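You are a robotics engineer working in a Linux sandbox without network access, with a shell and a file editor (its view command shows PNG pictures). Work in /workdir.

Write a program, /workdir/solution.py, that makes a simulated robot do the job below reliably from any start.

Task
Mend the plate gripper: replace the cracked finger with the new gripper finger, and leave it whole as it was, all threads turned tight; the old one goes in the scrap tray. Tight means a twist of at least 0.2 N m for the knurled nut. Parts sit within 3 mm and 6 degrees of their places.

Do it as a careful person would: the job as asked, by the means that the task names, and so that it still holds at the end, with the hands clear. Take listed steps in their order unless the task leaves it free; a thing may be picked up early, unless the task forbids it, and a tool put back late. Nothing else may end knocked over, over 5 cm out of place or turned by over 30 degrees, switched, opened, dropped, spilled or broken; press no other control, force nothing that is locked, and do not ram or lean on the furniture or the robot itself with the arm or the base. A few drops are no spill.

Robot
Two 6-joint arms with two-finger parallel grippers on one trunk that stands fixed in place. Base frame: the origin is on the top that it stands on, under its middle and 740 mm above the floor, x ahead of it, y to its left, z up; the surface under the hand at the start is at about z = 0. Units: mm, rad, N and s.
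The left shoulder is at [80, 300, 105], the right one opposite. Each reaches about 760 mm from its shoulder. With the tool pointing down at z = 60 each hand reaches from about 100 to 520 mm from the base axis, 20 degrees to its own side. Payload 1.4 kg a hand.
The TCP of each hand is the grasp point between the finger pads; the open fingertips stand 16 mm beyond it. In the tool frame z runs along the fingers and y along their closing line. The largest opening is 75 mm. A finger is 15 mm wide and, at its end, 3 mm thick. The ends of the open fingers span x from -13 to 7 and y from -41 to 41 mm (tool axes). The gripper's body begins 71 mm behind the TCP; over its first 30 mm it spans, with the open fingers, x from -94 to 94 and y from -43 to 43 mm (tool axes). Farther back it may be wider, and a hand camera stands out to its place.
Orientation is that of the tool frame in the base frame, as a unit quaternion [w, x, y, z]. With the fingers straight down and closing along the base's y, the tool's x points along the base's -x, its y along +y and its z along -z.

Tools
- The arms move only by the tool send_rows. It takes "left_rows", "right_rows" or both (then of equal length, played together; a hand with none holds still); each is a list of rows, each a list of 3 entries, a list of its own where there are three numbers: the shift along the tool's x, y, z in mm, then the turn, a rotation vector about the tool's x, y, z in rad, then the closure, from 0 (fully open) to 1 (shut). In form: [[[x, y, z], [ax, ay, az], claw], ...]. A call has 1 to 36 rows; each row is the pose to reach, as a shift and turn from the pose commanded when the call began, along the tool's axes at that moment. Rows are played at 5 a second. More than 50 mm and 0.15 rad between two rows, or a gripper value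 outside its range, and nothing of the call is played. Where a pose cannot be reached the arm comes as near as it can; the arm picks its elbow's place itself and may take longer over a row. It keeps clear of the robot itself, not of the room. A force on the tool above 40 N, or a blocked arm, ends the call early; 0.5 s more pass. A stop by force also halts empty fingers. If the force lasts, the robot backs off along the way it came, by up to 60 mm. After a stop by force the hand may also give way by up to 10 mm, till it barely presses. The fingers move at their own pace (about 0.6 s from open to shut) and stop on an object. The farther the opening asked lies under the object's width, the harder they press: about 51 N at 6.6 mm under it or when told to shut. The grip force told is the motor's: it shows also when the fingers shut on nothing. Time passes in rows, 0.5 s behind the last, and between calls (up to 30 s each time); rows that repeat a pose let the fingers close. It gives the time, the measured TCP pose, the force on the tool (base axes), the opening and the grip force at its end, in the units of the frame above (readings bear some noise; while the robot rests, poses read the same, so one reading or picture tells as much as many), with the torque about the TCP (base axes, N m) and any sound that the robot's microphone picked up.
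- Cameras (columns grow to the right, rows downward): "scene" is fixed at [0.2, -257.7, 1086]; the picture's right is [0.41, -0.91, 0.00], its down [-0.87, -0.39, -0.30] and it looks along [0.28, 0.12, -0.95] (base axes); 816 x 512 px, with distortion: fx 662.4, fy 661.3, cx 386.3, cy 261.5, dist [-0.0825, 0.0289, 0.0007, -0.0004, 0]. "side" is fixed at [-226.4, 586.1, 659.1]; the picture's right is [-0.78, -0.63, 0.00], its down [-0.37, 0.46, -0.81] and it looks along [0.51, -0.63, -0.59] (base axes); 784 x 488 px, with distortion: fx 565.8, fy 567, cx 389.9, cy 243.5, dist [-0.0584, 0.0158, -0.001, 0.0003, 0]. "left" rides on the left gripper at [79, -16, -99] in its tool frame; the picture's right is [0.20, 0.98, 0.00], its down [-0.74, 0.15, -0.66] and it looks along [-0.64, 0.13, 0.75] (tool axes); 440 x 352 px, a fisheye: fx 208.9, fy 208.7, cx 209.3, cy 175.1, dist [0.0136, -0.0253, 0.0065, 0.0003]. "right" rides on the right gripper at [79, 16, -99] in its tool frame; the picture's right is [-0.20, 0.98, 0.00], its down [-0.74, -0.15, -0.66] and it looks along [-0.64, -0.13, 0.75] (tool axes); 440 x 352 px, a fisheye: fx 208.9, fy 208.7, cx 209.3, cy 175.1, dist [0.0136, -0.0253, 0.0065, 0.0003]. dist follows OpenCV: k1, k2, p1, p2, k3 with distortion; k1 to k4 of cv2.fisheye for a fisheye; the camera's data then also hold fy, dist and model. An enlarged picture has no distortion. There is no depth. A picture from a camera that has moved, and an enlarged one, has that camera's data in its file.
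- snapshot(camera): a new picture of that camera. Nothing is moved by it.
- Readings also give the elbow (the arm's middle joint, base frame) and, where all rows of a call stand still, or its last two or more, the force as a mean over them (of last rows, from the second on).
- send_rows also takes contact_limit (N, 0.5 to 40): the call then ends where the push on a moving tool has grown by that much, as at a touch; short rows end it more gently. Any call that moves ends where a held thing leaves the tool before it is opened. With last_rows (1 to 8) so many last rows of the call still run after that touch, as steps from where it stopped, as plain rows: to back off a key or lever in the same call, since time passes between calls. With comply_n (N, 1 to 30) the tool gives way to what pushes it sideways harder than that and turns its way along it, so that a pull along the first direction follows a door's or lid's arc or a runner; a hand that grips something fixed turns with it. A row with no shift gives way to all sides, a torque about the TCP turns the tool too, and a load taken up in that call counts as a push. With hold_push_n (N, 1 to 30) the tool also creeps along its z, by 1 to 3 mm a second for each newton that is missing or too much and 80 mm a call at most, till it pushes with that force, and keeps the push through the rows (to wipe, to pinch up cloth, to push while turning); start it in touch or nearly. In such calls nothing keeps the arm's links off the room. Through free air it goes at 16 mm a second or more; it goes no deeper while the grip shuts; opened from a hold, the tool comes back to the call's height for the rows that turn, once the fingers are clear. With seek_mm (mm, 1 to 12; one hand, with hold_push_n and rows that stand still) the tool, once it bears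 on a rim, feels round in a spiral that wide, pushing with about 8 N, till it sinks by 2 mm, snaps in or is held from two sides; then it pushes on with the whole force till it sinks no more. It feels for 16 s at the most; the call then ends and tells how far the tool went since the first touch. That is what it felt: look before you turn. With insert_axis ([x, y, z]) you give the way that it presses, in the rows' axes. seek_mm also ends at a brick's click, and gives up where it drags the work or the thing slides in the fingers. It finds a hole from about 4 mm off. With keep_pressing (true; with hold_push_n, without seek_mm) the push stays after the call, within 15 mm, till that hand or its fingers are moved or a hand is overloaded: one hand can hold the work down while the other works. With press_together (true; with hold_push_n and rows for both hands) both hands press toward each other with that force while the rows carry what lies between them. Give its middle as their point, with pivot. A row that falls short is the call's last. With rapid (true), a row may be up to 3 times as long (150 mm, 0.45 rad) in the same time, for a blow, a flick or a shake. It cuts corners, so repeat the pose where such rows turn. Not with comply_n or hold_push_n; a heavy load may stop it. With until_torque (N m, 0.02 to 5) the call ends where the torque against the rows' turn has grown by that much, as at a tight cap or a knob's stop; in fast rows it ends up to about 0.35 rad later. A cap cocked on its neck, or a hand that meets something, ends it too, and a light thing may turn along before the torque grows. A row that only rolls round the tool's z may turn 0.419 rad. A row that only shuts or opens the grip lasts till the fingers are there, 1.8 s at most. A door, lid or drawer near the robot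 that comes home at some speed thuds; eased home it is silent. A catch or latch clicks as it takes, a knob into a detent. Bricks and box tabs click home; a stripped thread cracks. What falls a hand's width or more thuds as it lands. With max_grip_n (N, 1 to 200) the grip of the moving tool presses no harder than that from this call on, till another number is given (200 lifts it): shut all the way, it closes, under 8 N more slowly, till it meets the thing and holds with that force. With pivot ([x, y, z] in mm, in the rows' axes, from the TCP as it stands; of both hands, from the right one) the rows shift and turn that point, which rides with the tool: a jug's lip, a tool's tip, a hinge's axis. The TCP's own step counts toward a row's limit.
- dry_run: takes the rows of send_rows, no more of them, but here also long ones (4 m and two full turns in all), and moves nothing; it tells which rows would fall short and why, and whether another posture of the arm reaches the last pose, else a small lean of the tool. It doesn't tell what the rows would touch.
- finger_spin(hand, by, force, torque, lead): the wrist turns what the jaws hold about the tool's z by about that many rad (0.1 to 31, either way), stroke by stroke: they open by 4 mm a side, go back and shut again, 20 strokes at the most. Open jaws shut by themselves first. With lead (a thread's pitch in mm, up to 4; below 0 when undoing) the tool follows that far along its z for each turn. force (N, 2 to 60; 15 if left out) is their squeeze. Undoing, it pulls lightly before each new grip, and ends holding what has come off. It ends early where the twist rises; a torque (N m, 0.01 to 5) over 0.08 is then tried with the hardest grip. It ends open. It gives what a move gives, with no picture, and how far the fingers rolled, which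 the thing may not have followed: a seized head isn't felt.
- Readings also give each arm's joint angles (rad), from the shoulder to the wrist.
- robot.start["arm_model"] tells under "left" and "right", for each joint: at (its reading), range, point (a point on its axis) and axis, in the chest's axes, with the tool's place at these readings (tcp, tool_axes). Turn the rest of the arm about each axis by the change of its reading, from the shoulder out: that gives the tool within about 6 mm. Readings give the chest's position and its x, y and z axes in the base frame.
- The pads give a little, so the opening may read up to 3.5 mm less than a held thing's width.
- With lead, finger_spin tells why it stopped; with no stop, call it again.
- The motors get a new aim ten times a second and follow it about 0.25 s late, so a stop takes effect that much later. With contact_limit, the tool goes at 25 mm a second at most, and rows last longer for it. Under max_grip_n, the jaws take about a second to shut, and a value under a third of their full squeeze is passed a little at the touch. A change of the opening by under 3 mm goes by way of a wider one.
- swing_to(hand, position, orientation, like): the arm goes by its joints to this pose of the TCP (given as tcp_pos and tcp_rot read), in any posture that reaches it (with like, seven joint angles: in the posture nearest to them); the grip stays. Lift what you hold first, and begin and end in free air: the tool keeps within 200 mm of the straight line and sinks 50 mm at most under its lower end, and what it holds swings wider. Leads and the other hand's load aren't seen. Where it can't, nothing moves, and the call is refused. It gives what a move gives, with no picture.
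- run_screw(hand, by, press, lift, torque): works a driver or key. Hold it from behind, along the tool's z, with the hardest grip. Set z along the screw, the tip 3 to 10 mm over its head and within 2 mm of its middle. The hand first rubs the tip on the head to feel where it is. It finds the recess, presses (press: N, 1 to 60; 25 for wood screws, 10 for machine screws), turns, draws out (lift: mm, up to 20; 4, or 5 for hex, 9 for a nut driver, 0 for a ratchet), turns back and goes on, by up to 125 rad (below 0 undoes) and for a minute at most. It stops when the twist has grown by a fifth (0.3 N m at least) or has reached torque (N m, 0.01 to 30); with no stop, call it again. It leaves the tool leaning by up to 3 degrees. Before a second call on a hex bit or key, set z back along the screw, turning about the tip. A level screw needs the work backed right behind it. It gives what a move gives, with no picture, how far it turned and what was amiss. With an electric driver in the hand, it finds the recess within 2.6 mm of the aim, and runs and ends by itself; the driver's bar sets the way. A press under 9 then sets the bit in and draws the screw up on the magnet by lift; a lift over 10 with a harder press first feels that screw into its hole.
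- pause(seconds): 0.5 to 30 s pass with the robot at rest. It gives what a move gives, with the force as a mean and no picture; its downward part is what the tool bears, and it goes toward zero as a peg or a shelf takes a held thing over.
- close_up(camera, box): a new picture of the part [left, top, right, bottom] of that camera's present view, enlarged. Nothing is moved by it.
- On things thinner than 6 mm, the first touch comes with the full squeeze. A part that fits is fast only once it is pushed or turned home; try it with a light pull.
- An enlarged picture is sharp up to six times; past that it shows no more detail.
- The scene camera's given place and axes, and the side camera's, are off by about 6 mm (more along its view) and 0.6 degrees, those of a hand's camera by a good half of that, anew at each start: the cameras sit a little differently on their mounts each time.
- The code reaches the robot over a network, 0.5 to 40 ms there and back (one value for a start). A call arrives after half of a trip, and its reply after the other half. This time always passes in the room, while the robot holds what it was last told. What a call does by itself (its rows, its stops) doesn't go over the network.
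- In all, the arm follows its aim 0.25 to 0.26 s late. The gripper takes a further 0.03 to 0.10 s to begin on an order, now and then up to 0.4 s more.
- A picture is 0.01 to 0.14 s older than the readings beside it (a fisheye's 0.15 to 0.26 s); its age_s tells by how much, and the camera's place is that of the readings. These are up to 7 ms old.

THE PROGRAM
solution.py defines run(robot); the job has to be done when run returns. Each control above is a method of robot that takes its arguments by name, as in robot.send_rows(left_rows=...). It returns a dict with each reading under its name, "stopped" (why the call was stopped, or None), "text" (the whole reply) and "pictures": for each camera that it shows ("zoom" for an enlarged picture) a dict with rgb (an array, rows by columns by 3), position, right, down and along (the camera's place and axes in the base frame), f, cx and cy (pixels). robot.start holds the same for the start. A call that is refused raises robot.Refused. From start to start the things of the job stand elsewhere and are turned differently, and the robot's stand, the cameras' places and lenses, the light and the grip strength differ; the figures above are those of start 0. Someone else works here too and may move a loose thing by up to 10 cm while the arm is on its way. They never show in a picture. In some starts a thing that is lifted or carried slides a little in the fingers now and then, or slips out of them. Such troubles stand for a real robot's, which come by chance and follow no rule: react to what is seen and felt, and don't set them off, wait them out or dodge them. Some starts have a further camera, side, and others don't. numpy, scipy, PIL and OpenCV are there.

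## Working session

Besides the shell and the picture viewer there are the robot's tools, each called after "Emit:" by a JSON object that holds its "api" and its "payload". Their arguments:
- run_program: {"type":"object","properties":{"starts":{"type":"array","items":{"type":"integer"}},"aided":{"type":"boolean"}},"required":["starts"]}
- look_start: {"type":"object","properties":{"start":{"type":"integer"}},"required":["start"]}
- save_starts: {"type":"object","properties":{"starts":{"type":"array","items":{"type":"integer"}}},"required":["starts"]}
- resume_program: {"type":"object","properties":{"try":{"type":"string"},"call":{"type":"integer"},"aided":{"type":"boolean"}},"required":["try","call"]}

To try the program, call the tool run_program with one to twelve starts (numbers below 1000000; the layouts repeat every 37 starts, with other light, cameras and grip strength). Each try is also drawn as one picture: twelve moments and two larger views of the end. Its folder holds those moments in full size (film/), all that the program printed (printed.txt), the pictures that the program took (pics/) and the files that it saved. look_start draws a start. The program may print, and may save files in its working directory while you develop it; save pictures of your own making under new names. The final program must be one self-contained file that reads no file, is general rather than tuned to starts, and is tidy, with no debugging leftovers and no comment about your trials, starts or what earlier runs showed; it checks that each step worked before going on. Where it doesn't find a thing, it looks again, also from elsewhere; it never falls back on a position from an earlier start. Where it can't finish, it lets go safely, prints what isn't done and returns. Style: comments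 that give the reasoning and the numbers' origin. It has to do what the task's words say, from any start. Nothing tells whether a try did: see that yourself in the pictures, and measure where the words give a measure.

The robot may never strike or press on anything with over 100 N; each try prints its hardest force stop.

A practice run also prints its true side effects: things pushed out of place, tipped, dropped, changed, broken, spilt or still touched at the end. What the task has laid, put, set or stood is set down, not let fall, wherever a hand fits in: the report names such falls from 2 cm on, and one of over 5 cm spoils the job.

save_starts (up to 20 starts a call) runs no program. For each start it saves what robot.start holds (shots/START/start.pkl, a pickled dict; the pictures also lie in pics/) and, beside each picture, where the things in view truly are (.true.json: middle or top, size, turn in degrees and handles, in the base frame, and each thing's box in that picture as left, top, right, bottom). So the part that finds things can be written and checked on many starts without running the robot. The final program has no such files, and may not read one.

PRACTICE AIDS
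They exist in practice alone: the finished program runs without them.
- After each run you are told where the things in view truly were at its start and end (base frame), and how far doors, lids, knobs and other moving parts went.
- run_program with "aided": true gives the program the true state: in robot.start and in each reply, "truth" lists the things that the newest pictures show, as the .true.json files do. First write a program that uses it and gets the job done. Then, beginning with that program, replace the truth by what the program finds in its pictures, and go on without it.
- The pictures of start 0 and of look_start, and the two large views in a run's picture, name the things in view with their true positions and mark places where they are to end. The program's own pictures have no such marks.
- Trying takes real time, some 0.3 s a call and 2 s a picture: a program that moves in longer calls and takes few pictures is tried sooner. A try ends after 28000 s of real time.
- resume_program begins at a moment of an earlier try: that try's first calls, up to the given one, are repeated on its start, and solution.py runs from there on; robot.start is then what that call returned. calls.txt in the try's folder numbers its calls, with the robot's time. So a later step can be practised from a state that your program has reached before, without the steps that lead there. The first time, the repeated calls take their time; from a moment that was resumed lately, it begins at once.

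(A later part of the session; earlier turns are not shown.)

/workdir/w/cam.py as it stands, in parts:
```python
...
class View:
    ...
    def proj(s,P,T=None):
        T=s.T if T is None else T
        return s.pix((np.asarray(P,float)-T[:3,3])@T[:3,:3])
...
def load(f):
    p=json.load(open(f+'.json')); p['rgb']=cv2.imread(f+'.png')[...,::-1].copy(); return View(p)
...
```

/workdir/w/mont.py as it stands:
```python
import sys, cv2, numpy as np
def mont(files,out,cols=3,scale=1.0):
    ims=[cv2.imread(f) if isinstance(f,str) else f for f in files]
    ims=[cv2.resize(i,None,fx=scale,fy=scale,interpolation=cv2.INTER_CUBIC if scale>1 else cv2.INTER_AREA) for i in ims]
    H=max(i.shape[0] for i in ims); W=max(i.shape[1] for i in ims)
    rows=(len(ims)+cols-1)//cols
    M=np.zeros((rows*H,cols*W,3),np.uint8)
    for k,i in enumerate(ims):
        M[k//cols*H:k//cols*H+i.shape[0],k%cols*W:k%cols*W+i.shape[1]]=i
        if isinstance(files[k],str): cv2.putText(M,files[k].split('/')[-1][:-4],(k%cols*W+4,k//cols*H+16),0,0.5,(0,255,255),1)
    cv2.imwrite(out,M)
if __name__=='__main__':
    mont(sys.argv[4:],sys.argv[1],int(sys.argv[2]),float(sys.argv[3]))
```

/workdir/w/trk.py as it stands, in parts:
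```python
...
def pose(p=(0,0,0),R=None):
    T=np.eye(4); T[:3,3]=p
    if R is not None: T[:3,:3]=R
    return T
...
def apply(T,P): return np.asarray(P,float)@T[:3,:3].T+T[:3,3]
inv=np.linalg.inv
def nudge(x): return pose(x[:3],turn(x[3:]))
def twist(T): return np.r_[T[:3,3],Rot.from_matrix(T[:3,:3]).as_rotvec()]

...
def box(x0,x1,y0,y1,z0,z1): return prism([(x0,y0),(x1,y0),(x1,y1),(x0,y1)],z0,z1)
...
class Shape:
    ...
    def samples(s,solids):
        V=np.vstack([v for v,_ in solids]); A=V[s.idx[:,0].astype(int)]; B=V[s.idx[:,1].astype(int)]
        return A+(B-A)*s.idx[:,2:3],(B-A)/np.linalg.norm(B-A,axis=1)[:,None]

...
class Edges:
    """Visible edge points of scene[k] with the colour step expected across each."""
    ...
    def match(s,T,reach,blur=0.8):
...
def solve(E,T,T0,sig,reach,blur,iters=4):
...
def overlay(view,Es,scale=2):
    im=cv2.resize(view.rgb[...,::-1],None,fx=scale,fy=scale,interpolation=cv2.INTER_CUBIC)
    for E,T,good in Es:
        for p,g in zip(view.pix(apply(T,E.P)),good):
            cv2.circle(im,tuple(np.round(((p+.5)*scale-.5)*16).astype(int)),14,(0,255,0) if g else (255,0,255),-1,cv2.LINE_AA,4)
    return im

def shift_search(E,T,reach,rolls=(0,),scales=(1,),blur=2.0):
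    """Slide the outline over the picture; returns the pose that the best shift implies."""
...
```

View /workdir/w/o.png

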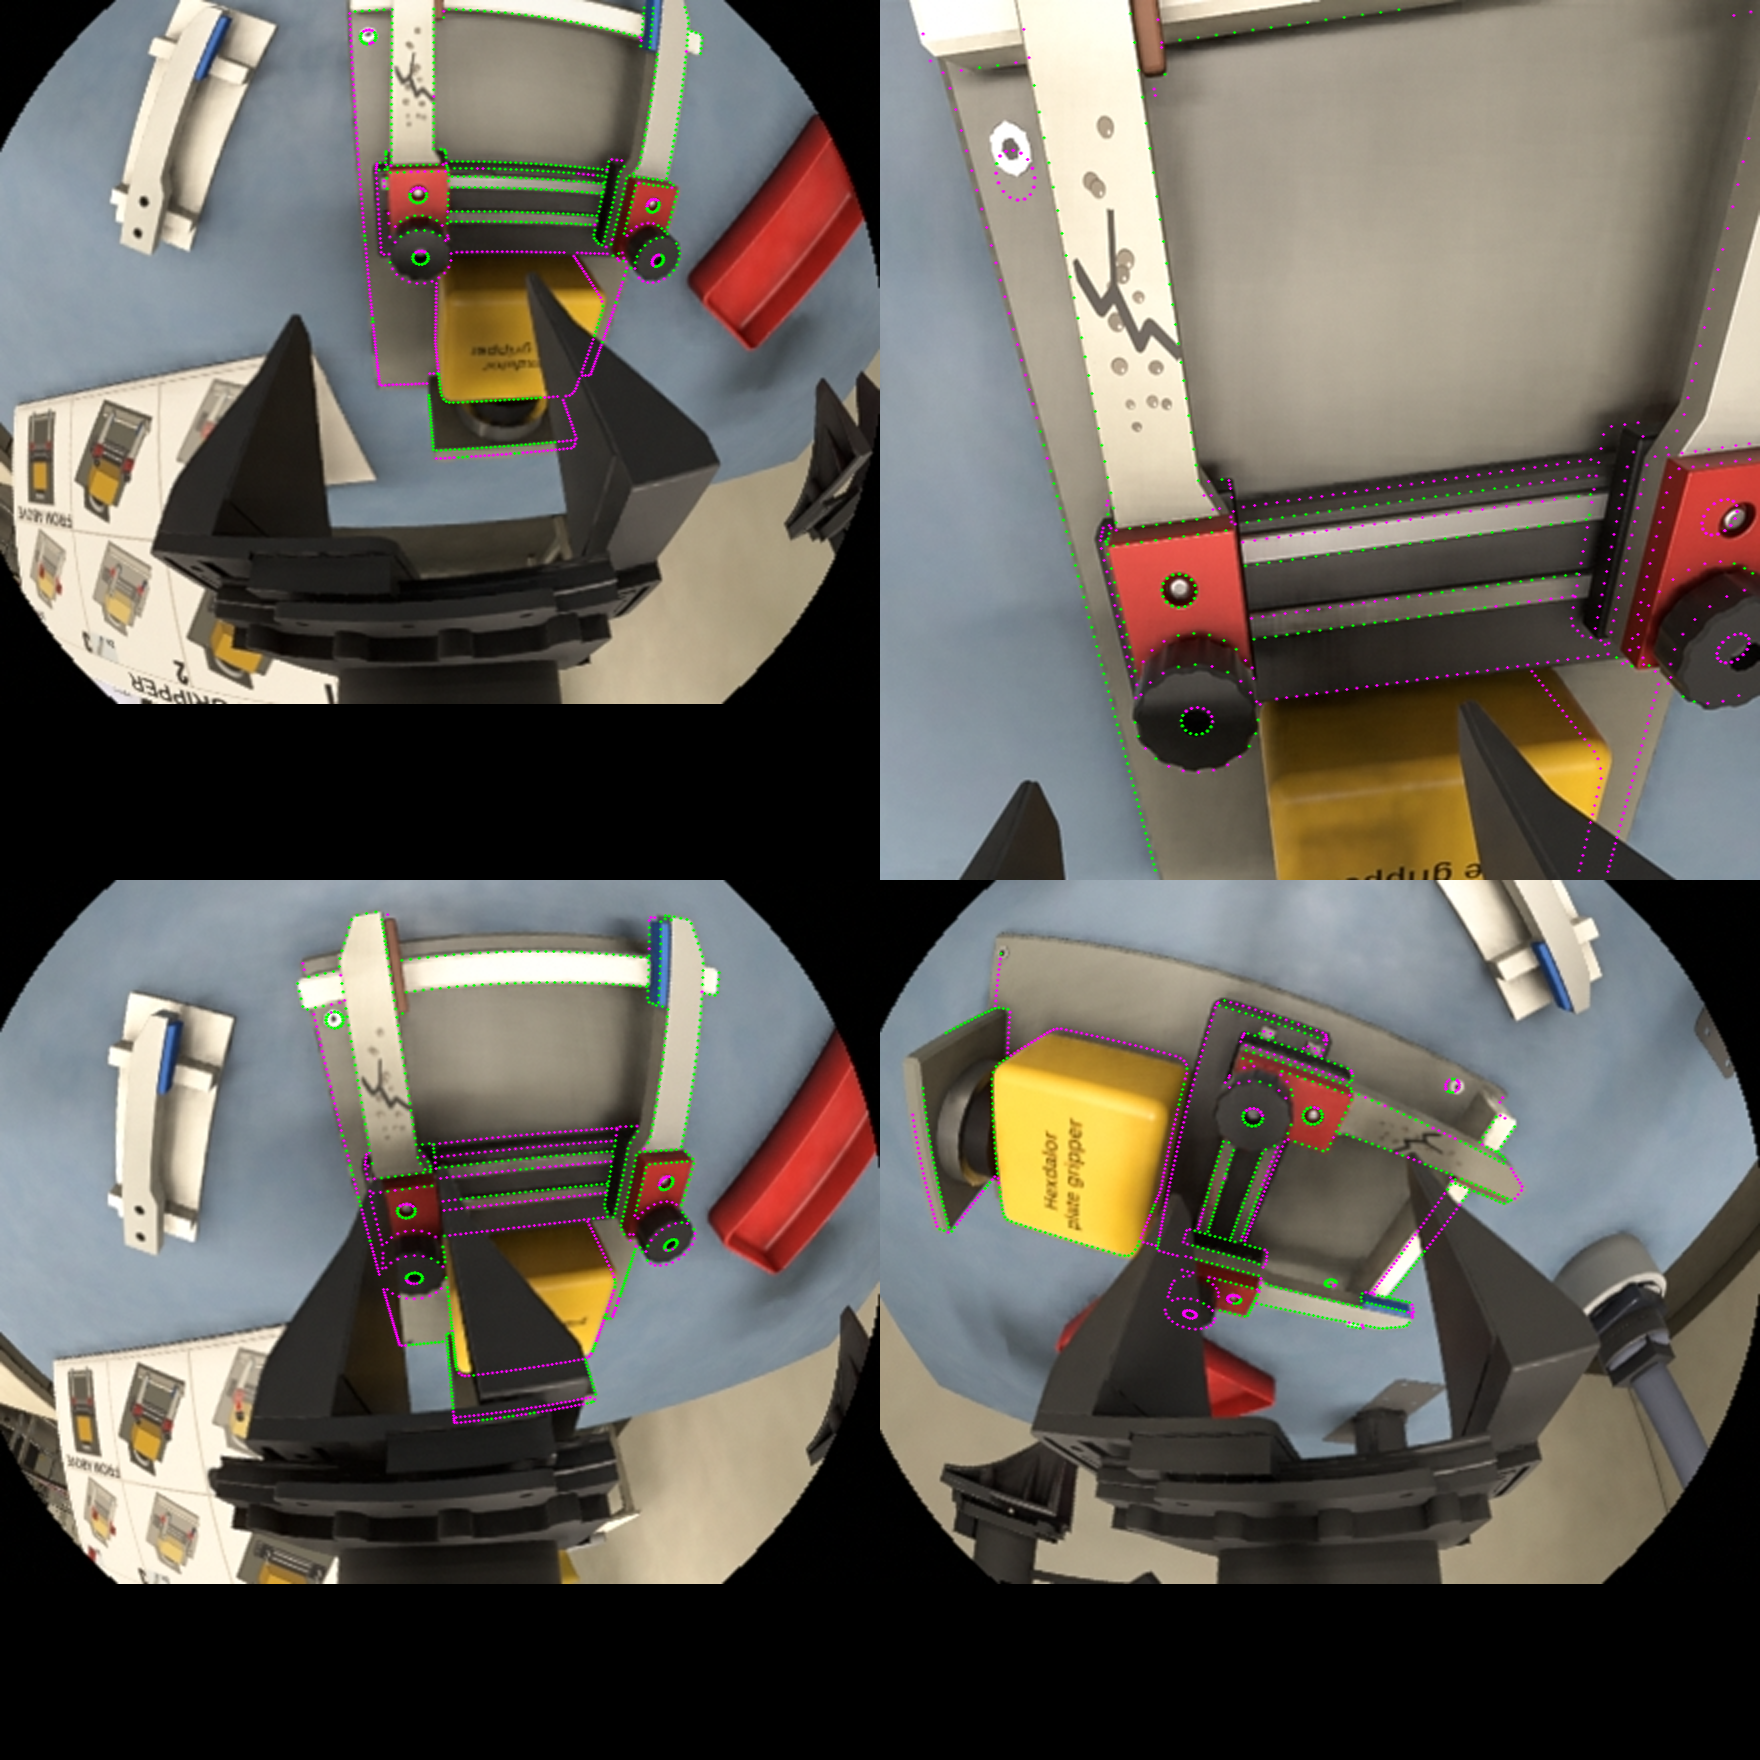

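```bash
cd /workdir; cat > w/devbase.py <<'E'
import numpy as np, pickle
from scipy.spatial.transform import Rotation as Rot
def q2R(q): return Rot.from_quat([q[1],q[2],q[3],q[0]]).as_matrix()
def R2q(R):
    q=Rot.from_matrix(R).as_quat(); return [q[3],q[0],q[1],q[2]]
DOWN=np.diag([-1.,1,-1])
def down(yaw,pitch=0,roll=0): return Rot.from_euler('z',yaw,degrees=True).as_matrix()@DOWN@Rot.from_euler('yx',[pitch,roll],degrees=True).as_matrix()
class Dev:
    def __init__(s,robot):
        s.robot=robot; s.log=[('start',None,robot.start)]; s.cmd={}
    def swing(s,h,p,R):
        r=s.robot.swing_to(hand=h,position=list(p),orientation=R2q(R)); s.cmd[h]=(np.array(p,float),R); s.log.append(('swing',(h,p,R),r))
    def move(s,h,p,R,claw=0,hold=2,**k):
        p0,R0=s.cmd[h]
        d=R0.T@(np.array(p)-p0); w=Rot.from_matrix(R0.T@R).as_rotvec()
        n=int(max(1,np.ceil(np.linalg.norm(d)/25),np.ceil(np.linalg.norm(w)/0.1)))
        rows=[[list(d*i/n),list(w*i/n),claw] for i in range(1,n+1)]
        rows+=[rows[-1]]*hold
        r=s.robot.send_rows(**{h+'_rows':rows},**k)
        s.cmd[h]=(np.array(p,float),R); s.log.append(('move',(h,p,R),r))
        if r['stopped'] or 'short' in r['text']: print(h,p,r['stopped'],r['text'][:200])
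        return r
    def snap(s,h,tag,box=None):
        r=s.robot.snapshot(camera=h) if box is None else s.robot.close_up(camera=h,box=box)
        s.log.append((tag,h,r)); return r
    def save(s): pickle.dump(s.log,open('log.pkl','wb'))
E
cat w/devbase.py > solution.py; cat >> solution.py <<'E'
def run(robot):
    d=Dev(robot)
    d.swing('right',[330,-290,135],down(0)); d.swing('left',[330,290,135],down(0))
    for h,sg in (('right',1),('left',-1)):
        y0=-58*sg
        for c in (0,0.6,1):
            d.move(h,[250,-290*sg,80],down(0),c,hold=5); d.snap(h,'fing'); d.snap(h,'fingz',[110,90,310,250])
        d.move(h,[250,-290*sg,130],down(0),0)
        for i,(p,R) in enumerate([([300,y0,120],down(0)),([318,y0,100],down(0)),([250,y0,95],down(0)),([220,0,110],down(20*sg)),([300,y0,115],down(50*sg)),([300,y0,115],down(100*sg)),([300,0,125],down(135*sg)),([300,y0,115],down(50*sg,-20)),([280,y0,115],down(-30*sg)),([280,y0,130],down(0,-25)),([300,-130*sg,100],down(70*sg,-15)),([200,-130*sg,100],down(40*sg,0,15)),([380,-130*sg,110],down(70*sg,0,-10)),([260,-190*sg,90],down(-20*sg))]):
            if i==8: d.move(h,[290,y0,115],down(10*sg),0)
            d.move(h,p,R,0,hold=3); d.snap(h,'unit')
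            if i in (0,2,4,5,9,10): d.snap(h,'unitz',[120,20,300,164])
        d.snap(h,'sparez',[120,20,320,180])
        d.move(h,[250,-330*sg,130],down(0),0)
    d.snap('scene','sc',[240,130,470,350]);d.snap('scene','sc',[140,120,280,240]);d.snap('side','sc',[410,200,490,280])
    d.save()
E
```

```text
(no output)
```

Emit:
{"api": "run_program", "payload": {"starts": [0,5], "aided": true}}

```text
start 0: the program ran to its end; ended at 105 s after 99 calls; force stops 0; side effects: none; picture: runs/006_start0/film.png
truly, at the start (base frame, mm): gripper finger middle [257.0, 58.0, 42.0], turned 90.0 degrees; finger clamp middle [307.0, 58.0, 52.0], turned -90.0 degrees; gripper finger middle [261.0, -190.0, 23.0], turned -122.0 degrees; finger clamp middle [307.0, -58.0, 52.0], turned -90.0 degrees; knurled nut middle [318.0, 58.0, 65.0], turned -90.0 degrees; knurled nut middle [318.0, -58.0, 65.0], turned -90.0 degrees; cracked finger middle [257.0, -58.0, 42.0], turned -90.0 degrees; scrap top [319.0, 237.0, 4.0], turned -120.0 degrees; scrap tray middle [319.0, 237.0, 15.0], turned -120.0 degrees; leaflet middle [559.0, -326.0, 133.0], turned -80.0 degrees; spares rest middle [262.0, -191.0, 9.0], turned -122.0 degrees
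truly, at the end (base frame, mm): gripper finger middle [257.0, 58.0, 42.0], turned 90.0 degrees; finger clamp middle [307.0, 58.0, 52.0], turned -90.0 degrees; gripper finger middle [261.0, -190.0, 23.0], turned -122.0 degrees; finger clamp middle [307.0, -58.0, 52.0], turned -90.0 degrees; knurled nut middle [318.0, 58.0, 65.0], turned -90.0 degrees; knurled nut middle [318.0, -58.0, 65.0], turned -90.0 degrees; cracked finger middle [257.0, -58.0, 42.0], turned -90.0 degrees; scrap top [319.0, 237.0, 4.0], turned -120.0 degrees; scrap tray middle [319.0, 237.0, 15.0], turned -120.0 degrees; spares rest middle [262.0, -191.0, 9.0], turned -122.0 degrees; leaflet middle [559.0, -326.0, 133.0], turned -80.0 degrees

start 5: the program ran to its end; ended at 105 s after 99 calls; force stops 0; side effects: none; picture: runs/006_start5/film.png
truly, at the start (base frame, mm): gripper finger middle [257.0, 58.0, 42.0], turned 90.0 degrees; finger clamp middle [307.0, 58.0, 52.0], turned -90.0 degrees; gripper finger middle [299.0, -172.0, 23.0], turned -117.0 degrees; finger clamp middle [307.0, -58.0, 52.0], turned -90.0 degrees; knurled nut middle [318.0, 58.0, 65.0], turned -90.0 degrees; knurled nut middle [318.0, -58.0, 65.0], turned -90.0 degrees; cracked finger middle [257.0, -58.0, 42.0], turned -90.0 degrees; scrap top [395.0, 192.0, 4.0], turned -81.0 degrees; scrap tray middle [395.0, 192.0, 15.0], turned -81.0 degrees; spares rest middle [301.0, -173.0, 9.0], turned -117.0 degrees; leaflet middle [610.0, -230.0, 133.0], turned -84.0 degrees
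truly, at the end (base frame, mm): gripper finger middle [257.0, 58.0, 42.0], turned 90.0 degrees; finger clamp middle [307.0, 58.0, 52.0], turned -90.0 degrees; gripper finger middle [299.0, -172.0, 23.0], turned -117.0 degrees; finger clamp middle [307.0, -58.0, 52.0], turned -90.0 degrees; knurled nut middle [318.0, 58.0, 65.0], turned -90.0 degrees; knurled nut middle [318.0, -58.0, 65.0], turned -90.0 degrees; cracked finger middle [257.0, -58.0, 42.0], turned -90.0 degrees; scrap top [395.0, 192.0, 4.0], turned -81.0 degrees; spares rest middle [301.0, -173.0, 9.0], turned -117.0 degrees; scrap tray middle [395.0, 192.0, 15.0], turned -81.0 degrees; leaflet middle [610.0, -230.0, 133.0], turned -84.0 degrees
```

```bash
cd /workdir; cat runs/006_start0/printed.txt | head; cat > w/t4.py <<'E'
import sys; sys.path.insert(0,'w')
from model import *
from mont import mont
import pickle
log=pickle.load(open('runs/006_start0/log.pkl','rb'))
ims=[list(r['pictures'].values())[0]['rgb'][...,::-1] for t,h,r in log if t in('fingz',)]
print([(h,r[h+'_gripper_width']) for t,h,r in log if t in('fingz',)])
mont(ims,'w/o.png',3,1.3)
E
python3 w/t4.py
```

```text
Traceback (most recent call last):
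  File "/workdir/w/t4.py", line 7, in <module>
    print([(h,r[h+'_gripper_width']) for t,h,r in log if t in('fingz',)])
              ~^^^^^^^^^^^^^^^^^^^^
KeyError: 'right_gripper_width'
```

View /workdir/w/o.png

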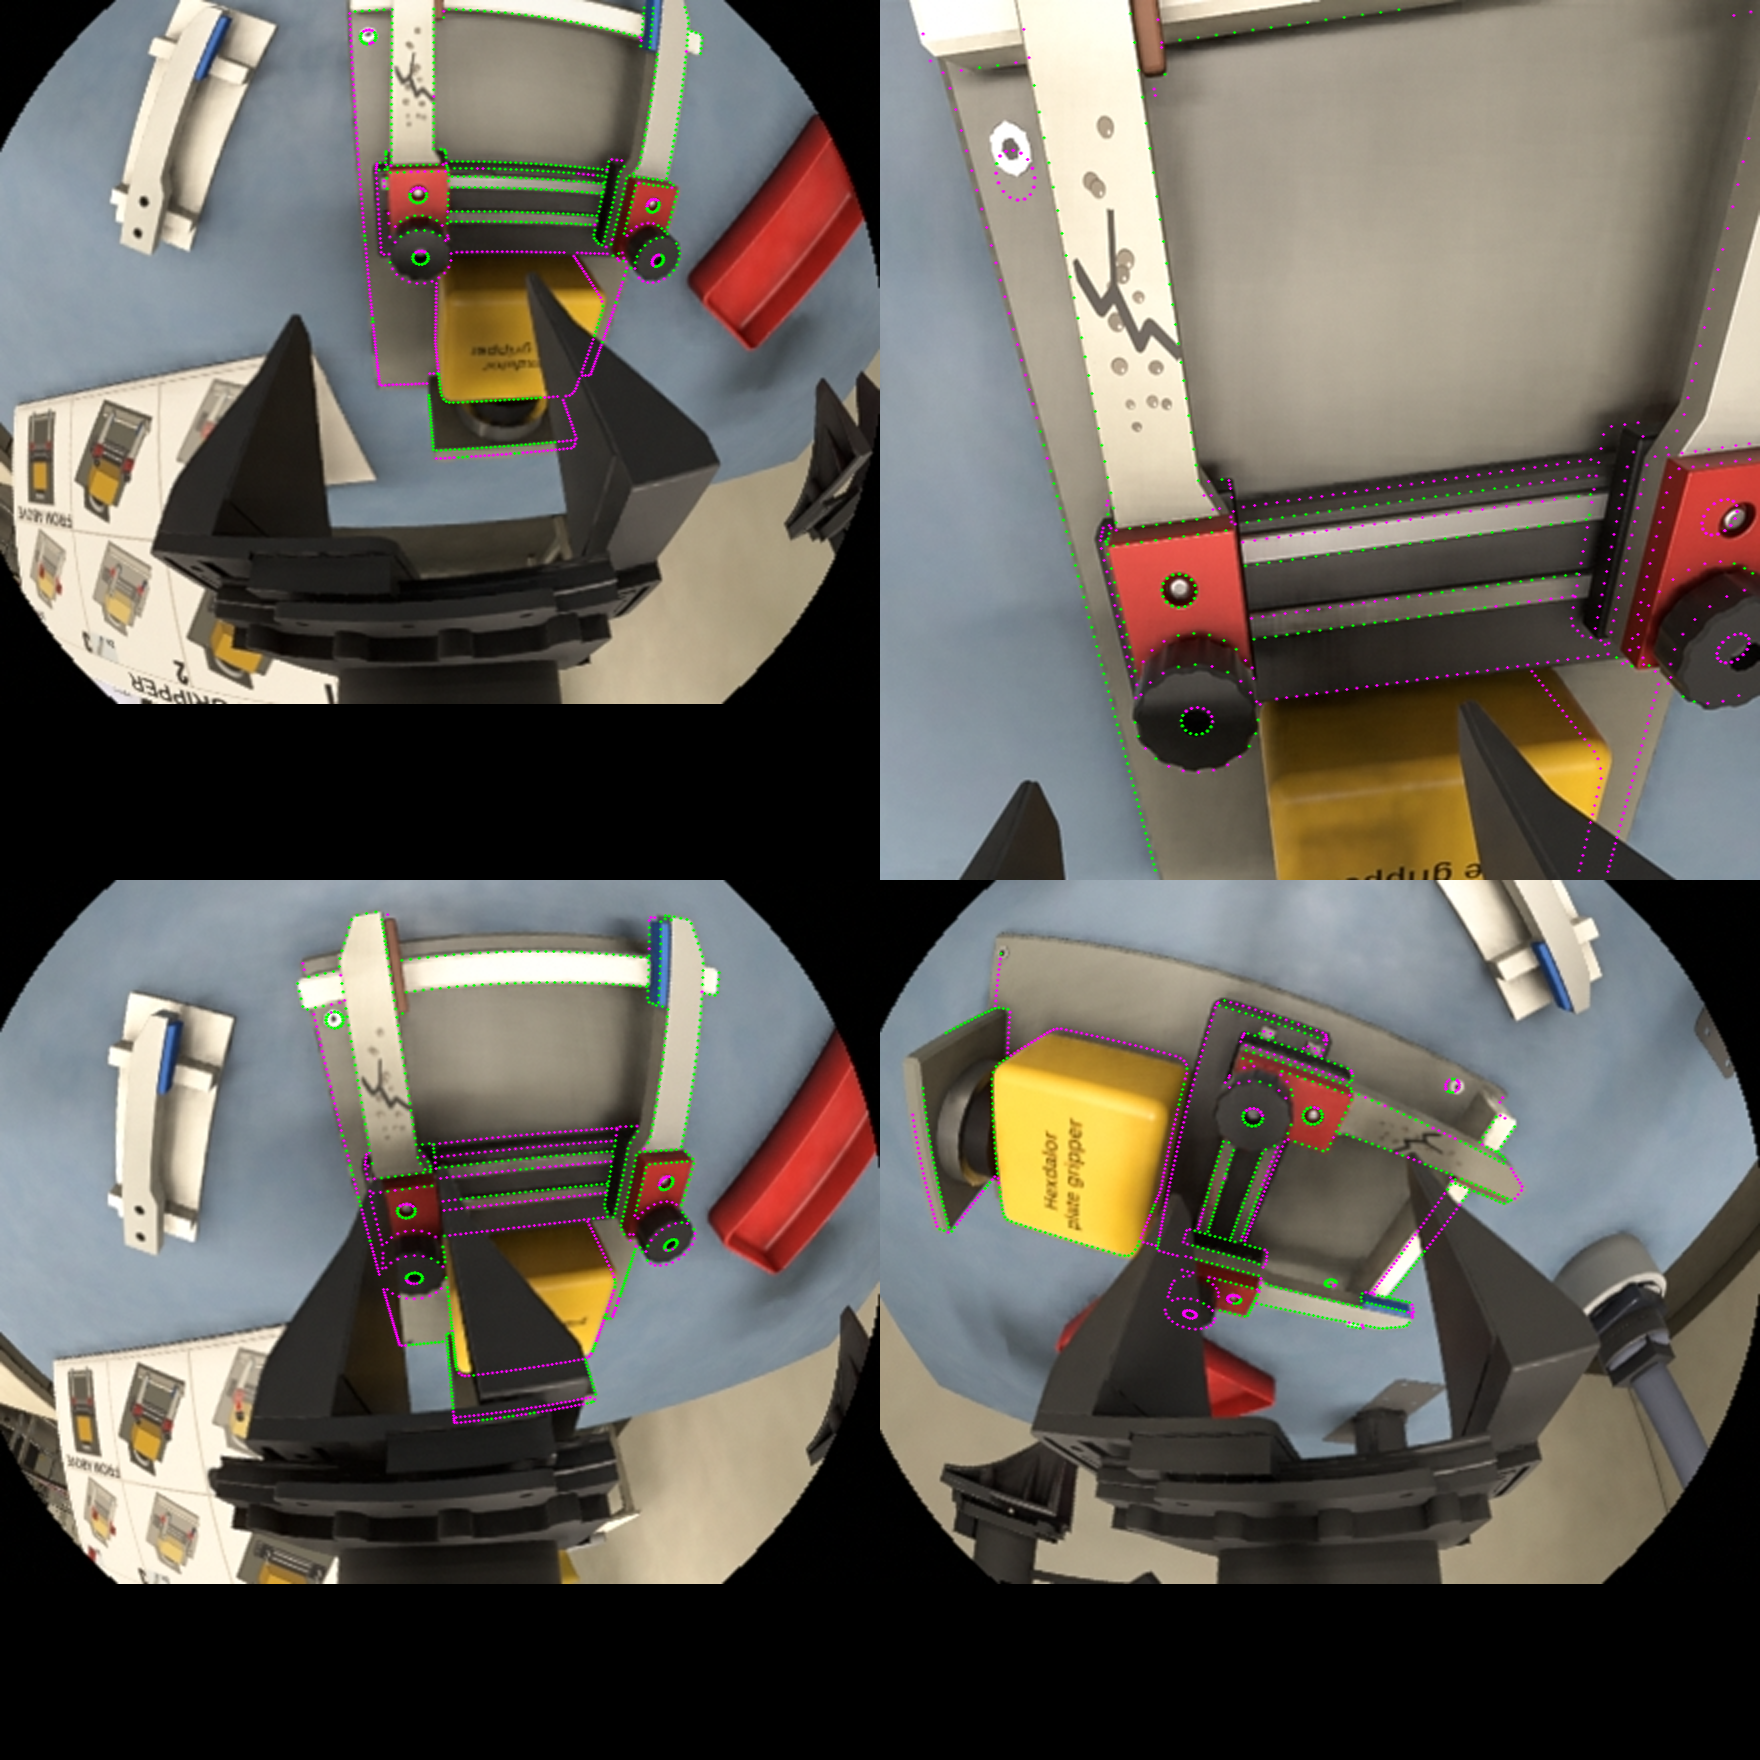

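```bash
cd /workdir; cat > w/t4.py <<'E'
import sys; sys.path.insert(0,'w')
from model import *
from mont import mont
import pickle
log=pickle.load(open('runs/006_start0/log.pkl','rb'))
ims=[list(r['pictures'].values())[0]['rgb'][...,::-1] for t,h,r in log if t in('fingz',)]
print([(t,list(r.keys()),r['text']) for t,h,r in log if t in('fingz','fing')][:2])
mont(ims,'w/o.png',3,1.0)
E
python3 w/t4.py && echo ok
```

```text
[('fing', ['stopped', 'text', 'taken', 'truth', 'pictures'], 'taken'), ('fingz', ['stopped', 'text', '1.91 times; it has an f, cx and cy of its own', 'truth', 'pictures'], '1.91 times; it has an f, cx and cy of its own')]
ok
```

View /workdir/w/o.png

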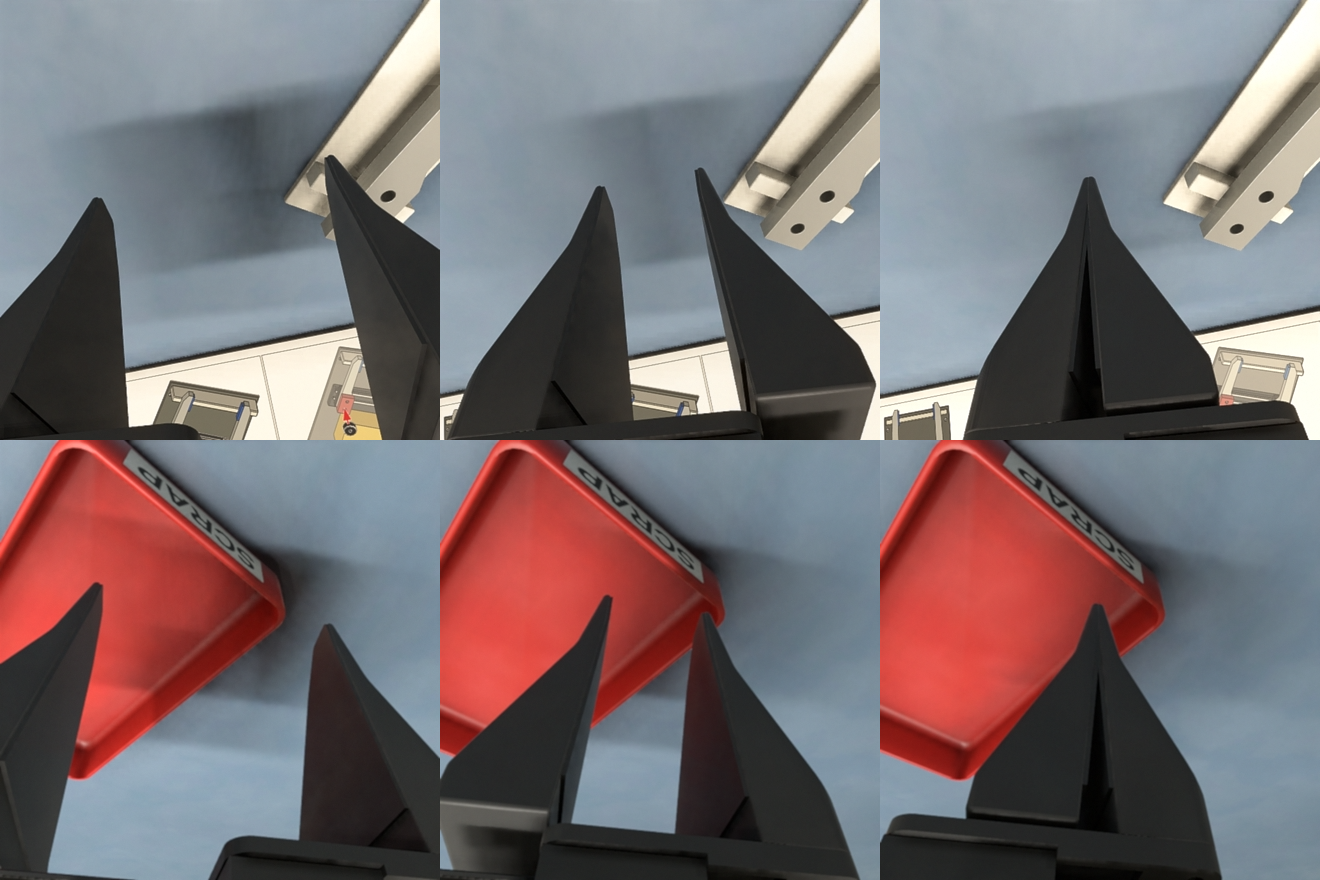

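```bash
cd /workdir; cat > w/t4.py <<'E'
import sys; sys.path.insert(0,'w')
from model import *
from devbase import q2R
import pickle
from scipy.optimize import least_squares
log=pickle.load(open('runs/006_start0/log.pkl','rb'))
V=[]
for t,h,r in log:
    if 'clock' in r: last=r
    if t=='fingz':
        v=View(r['pictures']['zoom']); T=pose(last[h+'_tcp_pos'],q2R(last[h+'_tcp_rot'])); V.append((v,inv(T)@v.T,last[h+'_gripper_width']))
print([w for _,_,w in V]); print(V[0][1].round(3)); print(V[3][1].round(3))
def tri(name,sg,obs):
    f=lambda p:np.concatenate([V[i][0].proj([p[0],sg*(p[1]+V[i][2]/2),p[2]],V[i][1])-uv for i,uv in obs])
    r=least_squares(f,[0,0,0.]); print(name,r.x.round(1),np.abs(r.fun).max().round(1))
tri('A tip',-1,[(0,(97,198)),(1,(160,186)),(2,(206,178))])
tri('A far',-1,[(0,(113,222)),(1,(172,208))])
tri('A kink',-1,[(0,(66,256)),(1,(130,245)),(2,(186,238))])
tri('A sh',-1,[(1,(40,365)),(2,(108,357))])
tri('A inner',-1,[(0,(12,394)),(1,(113,380)),(2,(190,371))])
tri('B tip',1,[(0,(330,156)),(1,(259,169)),(2,(211,178))])
tri('B kink',1,[(0,(377,204)),(1,(293,222)),(2,(234,232))])
tri('B sh',1,[(1,(420,347)),(2,(325,356))])
tri('B base',1,[(1,(435,384)),(2,(338,397))])
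tri('B ibase',1,[(1,(315,390)),(2,(223,402))])
tri('L A tip',-1,[(3,(99,143)),(4,(168,156)),(5,(216,164))])
tri('L B tip',1,[(3,(329,185)),(4,(267,173)),(5,(220,164))])
tri('L B far',1,[(3,(313,208)),(4,(254,196))])
def onplane(i,uv,y):
    v,T,w=V[i]; d=v.ray([uv])[0]@T[:3,:3].T; return (T[:3,3]+d*(y-T[1,3])/d[1]).round(1)
print(onplane(0,(127,424),-37.5),onplane(0,(120,300),-37.5),onplane(0,(113,222),-37.5),onplane(0,(97,198),-37.5),onplane(0,(50,310),-37.5))
E
python3 w/t4.py
```

```text
[74.9, 30.5, 0.0, 75.1, 29.9, 0.0]
[[ -0.202  -0.738  -0.644  79.607]
 [  0.979  -0.152  -0.133  15.468]
 [  0.     -0.657   0.753 -98.935]
 [  0.      0.      0.      1.   ]]
[[ 2.0300e-01 -7.3800e-01 -6.4300e-01  7.9365e+01]
 [ 9.7900e-01  1.5500e-01  1.3200e-01 -1.6256e+01]
 [ 2.0000e-03 -6.5700e-01  7.5400e-01 -9.9147e+01]
 [ 0.0000e+00  0.0000e+00  0.0000e+00  1.0000e+00]]
A tip [10.2  3.2 10. ] 0.8
A far [-1.8  2.7 12.2] 2.1
A kink [  5.4  10.4 -12. ] 3.8
A sh [ 11.8  22.1 -53.5] 0.3
A inner [ 11.6   4.4 -58.9] 2.3
B tip [11.5 -1.1  7.9] 0.6
B kink [ 10.6   5.5 -18.1] 3.2
B sh [ 18.   20.7 -62.5] 1.0
B base [ 14.3  21.7 -67.4] 1.5
B ibase [ 16.5   3.  -67.5] 1.1
L A tip [11.6  3.5 14.1] 1.8
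L B tip [12.5 -1.7 12.8] 1.6
L B far [-0.9 -1.7 17.4] 0.8
[-37.7 -37.5 -45.1] [-15.7 -37.5 -13.9] [  1.5 -37.5   6.4] [ 13.8 -37.5   3.9] [ 15.  -37.5 -41.4]
```

```bash
cd /workdir; cat w/devbase.py > solution.py; cat >> solution.py <<'E'
def run(robot):
    d=Dev(robot)
    d.swing('left',[330,290,135],down(0))
    def look(tag):
        r=d.log[-1][2]; p=np.array(r['left_tcp_pos'])+[0,0,25]
        c=robot.start['pictures']['side']; v=p-c['position']; z=v@c['along']; u=c['cx']+c['f']*(v@c['right'])/z; w=c['cy']+c['f']*(v@c['down'])/z
        d.snap('side',tag,[u-65,w-40,u+65,w+40])
    d.move('left',[280,130,135],down(0),0)
    d.move('left',[200,130,70],down(-35),0,hold=3); look('a'); d.snap('left','u')
    d.move('left',[200,130,70],down(38),0.6,hold=4); look('b'); d.snap('left','u')
    d.move('left',[200,130,70],down(38,0,40),0.6,hold=4); look('b'); d.snap('left','u')
    d.move('left',[200,130,70],down(-50,-40,0),0.6,hold=4); look('b'); d.snap('left','u')
    d.save()
E
```

```text
(no output)
```

Emit:
{"api": "run_program", "payload": {"starts": [0], "aided": true}}

```text
start 0: the program ran to its end; ended at 17 s after 14 calls; force stops 0; side effects: none; picture: runs/007_start0/film.png
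truly, at the start (base frame, mm): gripper finger middle [257.0, 58.0, 42.0], turned 90.0 degrees; finger clamp middle [307.0, 58.0, 52.0], turned -90.0 degrees; gripper finger middle [261.0, -190.0, 23.0], turned -122.0 degrees; finger clamp middle [307.0, -58.0, 52.0], turned -90.0 degrees; knurled nut middle [318.0, 58.0, 65.0], turned -90.0 degrees; knurled nut middle [318.0, -58.0, 65.0], turned -90.0 degrees; cracked finger middle [257.0, -58.0, 42.0], turned -90.0 degrees; scrap top [319.0, 237.0, 4.0], turned -120.0 degrees; scrap tray middle [319.0, 237.0, 15.0], turned -120.0 degrees; leaflet middle [559.0, -326.0, 133.0], turned -80.0 degrees; spares rest middle [262.0, -191.0, 9.0], turned -122.0 degrees
truly, at the end (base frame, mm): gripper finger middle [257.0, 58.0, 42.0], turned 90.0 degrees; finger clamp middle [307.0, 58.0, 52.0], turned -90.0 degrees; gripper finger middle [261.0, -190.0, 23.0], turned -122.0 degrees; finger clamp middle [307.0, -58.0, 52.0], turned -90.0 degrees; knurled nut middle [318.0, 58.0, 65.0], turned -90.0 degrees; knurled nut middle [318.0, -58.0, 65.0], turned -90.0 degrees; cracked finger middle [257.0, -58.0, 42.0], turned -90.0 degrees; scrap top [319.0, 237.0, 4.0], turned -120.0 degrees; leaflet middle [559.0, -326.0, 133.0], turned -80.0 degrees; scrap tray middle [319.0, 237.0, 15.0], turned -120.0 degrees; spares rest middle [262.0, -191.0, 9.0], turned -122.0 degrees
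```

```bash
cd /workdir; python3 w/mont.py w/o.png 2 0.75 runs/007_start0/pics/*zoom.png
```

```text
(no output)
```

View /workdir/w/o.png

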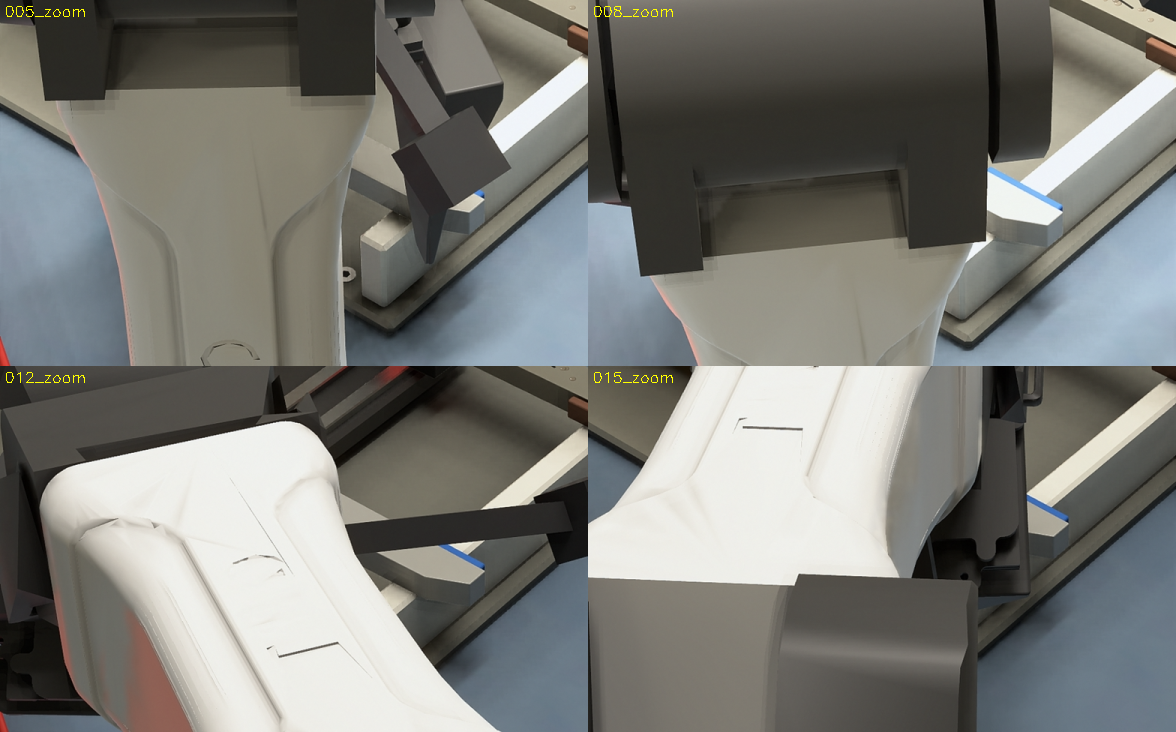

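```bash
cd /workdir; cat >> w/model.py <<'E'
J=dict(ax=9.,az=11.,at=1.6,bx=-3.,bz=15.,bt=1.6,kx=10.,kz=-15.,kt=7.,ki=0.,lx=-15.7,lz=-14.,sx=14.,sz=-58.,st=22.,si=2.,ex=15.,ez=-68.,et=23.,fx=-46.,fz=-58.,fi=0.)
JAW=((42,41,40),(42,41,40))
def jaws(j,w):
    kink=[[j['kx'],j['ki'],j['kz']],[j['kx'],j['kt'],j['kz']],[j['lx'],0,j['lz']],[j['lx'],j['kt']-2,j['lz']]]
    tip=np.array([[j['ax'],0,j['az']],[j['ax'],j['at'],j['az']],[j['bx'],0,j['bz']],[j['bx'],j['bt'],j['bz']]]+kink)
    body=np.array(kink+[[j['sx'],j['si'],j['sz']],[j['sx'],j['st'],j['sz']],[j['ex'],j['si'],j['ez']],[j['ex'],j['et'],j['ez']],[j['fx'],j['fi'],j['fz']],[j['fx'],j['et']-2,j['fz']],[j['fx'],j['fi'],j['ez']],[j['fx'],j['et']-2,j['ez']]])
    return [((V+[0,w/2,0])*[1,s,1],JAW) for s in (1,-1) for V in (tip,body)]
def palm(): return [(box(-75,20,-50,50,-100,-69),JAW)]
E
cat > w/ba.py <<'E'
from model import *
def bundle(items,par,free,psig,sched,verbose=True,minc=0.25):
    """items: dict(view, T (thing in camera), T0, sig, build(par)->solids, extra [(Shape,T)], up, k)"""
    par=dict(par); par0=dict(par); n=len(free)
    for reach,blur in sched:
        Hs=np.diag(1/np.array([psig.get(k,3.)**2 for k in free])); g=Hs@np.array([par[k]-par0[k] for k in free]); st=[]; cache={}
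        for it in items:
            key=it.get('key',0)
            if key not in cache:
                S=Shape(it['build'](par),it.get('step',3.)); cache[key]=(S,[(S.samples(it['build']({**par,k:par[k]+.01}))[0]-S.P)/.01 for k in free])
            S,dP=cache[key]; v=it['view']; T=it['T']
            up=it['up'] if 'up' in it else T[:3,2]
            E=Edges(v,[(S,T)]+[(s,T if t is None else t) for s,t in it.get('extra',[])],0,up,minc)
            if len(E.P)<10: it['E']=E; it['good']=np.zeros(len(E.P),bool); continue
            T,good,r,_=solve(E,T,it['T0'],it['sig'],reach,blur); it['T']=T; it['E']=E; it['good']=good
            tgt,w=E.match(T,reach,blur); scale=max(.35,reach/4)
            res=lambda T,P:((v.pix(apply(T,P))-tgt)*E.n).sum(1)
            r=res(T,E.P); A=np.stack([(res(T@nudge(1e-4*e),E.P)-r)/1e-4 for e in np.eye(6)],1)
            B=np.stack([(res(T,E.P+1e-3*d[E.i])-r)/1e-3 for d in dP],1)
            W=w/(1+(r/scale)**2)**2/scale**2*0.3
            Haa=A.T@(A*W[:,None])+np.diag(it['sig']**-2.); Hab=A.T@(B*W[:,None]); ga=A.T@(W*r)+twist(inv(it['T0'])@T)/it['sig']**2
            K=np.linalg.solve(Haa,Hab); Hs+=B.T@(B*W[:,None])-Hab.T@K; g+=B.T@(W*r)-K.T@ga; st.append((it,K,np.linalg.solve(Haa,ga)))
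        dx=-np.linalg.solve(Hs,g)*1.5
        dx=np.clip(dx,-2,2)
        for k,d in zip(free,dx): par[k]+=d
        for it,K,a in st: it['T']=it['T']@nudge(-a-K@dx)
        if verbose: print(reach,'good',np.mean([it['good'].mean() for it in items if len(it['good'])]).round(3),'step',np.abs(dx).max().round(2))
    print('dict('+','.join(f'{k}={v:.2f}' for k,v in par.items())+')')
    print({k:round(float(s),2) for k,s in zip(free,np.sqrt(np.diag(inv(Hs)))) if s>0.15})
    return par
E
cat > w/t5.py <<'E'
import sys; sys.path.insert(0,'w')
from ba import *
from devbase import q2R
from mont import mont
import pickle,os
items=[]; PALM=Shape(palm()); sig=np.array([2.5,2.5,2.5,.005,.005,.005])
def add(p,last,h):
    v=View(p); T=inv(v.T)@pose(last[h+'_tcp_pos'],q2R(last[h+'_tcp_rot'])); w=round(last[h+'_gripper_width']*2)/2
    if w>74: w=75
    it=dict(view=v,T=T,T0=T,sig=sig,build=lambda j,w=w:jaws(j,w),key=w,extra=[(PALM,None)],up=-T[:3,2],step=2.)
    E=Edges(v,[(Shape(jaws(J,w)),T),(PALM,T)],0,it['up']); it['T'],sc=shift_search(E,T,int(v.f*0.05)); items.append(it)
for s in (0,5):
  for t,h,r in pickle.load(open(f'runs/006_start{s}/log.pkl','rb')):
    if 'clock' in r: last=r
    if t=='fingz': add(r['pictures']['zoom'],last,h)
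for s in range(37):
    if s==7: continue
    st=pickle.load(open(f'shots/{s}/start.pkl','rb')); add(st['pictures']['left'],st,'left');add(st['pictures']['right'],st,'right')
j=bundle(items,J,[k for k in J if k not in('ez','fz')],dict(az=2,bz=1.5),[(8,1.5)]*3+[(5,1.)]*4+[(3,.8)]*5+[(2,.8)]*4,False)
X=np.array([twist(inv(it['T0'])@it['T']) for it in items[12:]]); print(X[::2].mean(0).round(3),X[1::2].mean(0).round(3),X.std(0).round(3)); print(np.array([twist(inv(it['T0'])@it['T'])[:3] for it in items[:12]]).round(1))
mont([overlay(it['view'],[(it['E'],it['T'],it['good'])],2)[250:] for it in [items[i] for i in (0,1,3,5)]],'w/o.png',2,0.8)
E
time python3 w/t5.py
```

```text
dict(ax=7.95,az=12.83,at=2.20,bx=-3.09,bz=13.25,bt=1.60,kx=8.24,kz=-14.40,kt=6.84,ki=-0.31,lx=-16.46,lz=-1.99,sx=7.84,sz=-55.97,st=24.44,si=1.74,ex=15.25,ez=-68.00,et=19.59,fx=-65.08,fz=-58.00,fi=3.08)
{'ax': 0.28, 'az': 0.21, 'bx': 0.33, 'bz': 0.22, 'bt': 3.0, 'kx': 0.29, 'kz': 0.25, 'lx': 0.48, 'lz': 0.61, 'sx': 0.39, 'sz': 0.24, 'st': 0.18, 'si': 0.29, 'ex': 0.35, 'et': 0.2, 'fx': 0.69, 'fi': 0.15}
[-0.496 -0.505  0.761  0.001  0.     0.   ] [-3.570e-01 -5.230e-01  1.223e+00  2.000e-03 -0.000e+00 -1.000e-03] [3.258e+00 2.333e+00 3.358e+00 3.000e-03 2.000e-03 2.000e-03]
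[[ 2.2 -2.2 -1.4]
 [ 2.8 -2.  -2.4]
 [-1.  -3.   1.4]
 [ 3.6 -2.5  2.4]
 [ 4.4 -2.8  0.7]
 [ 2.8 -2.2  1.5]
 [-0.5 -0.1  0.2]
 [ 0.8  0.1 -1.8]
 [-1.4 -0.5 -0.7]
 [-1.1 -3.3  3. ]
 [ 0.2 -4.   0.7]
 [-2.3 -3.3  2.7]]
real	0m14.021s
user	0m12.463s
sys	0m1.522s
```

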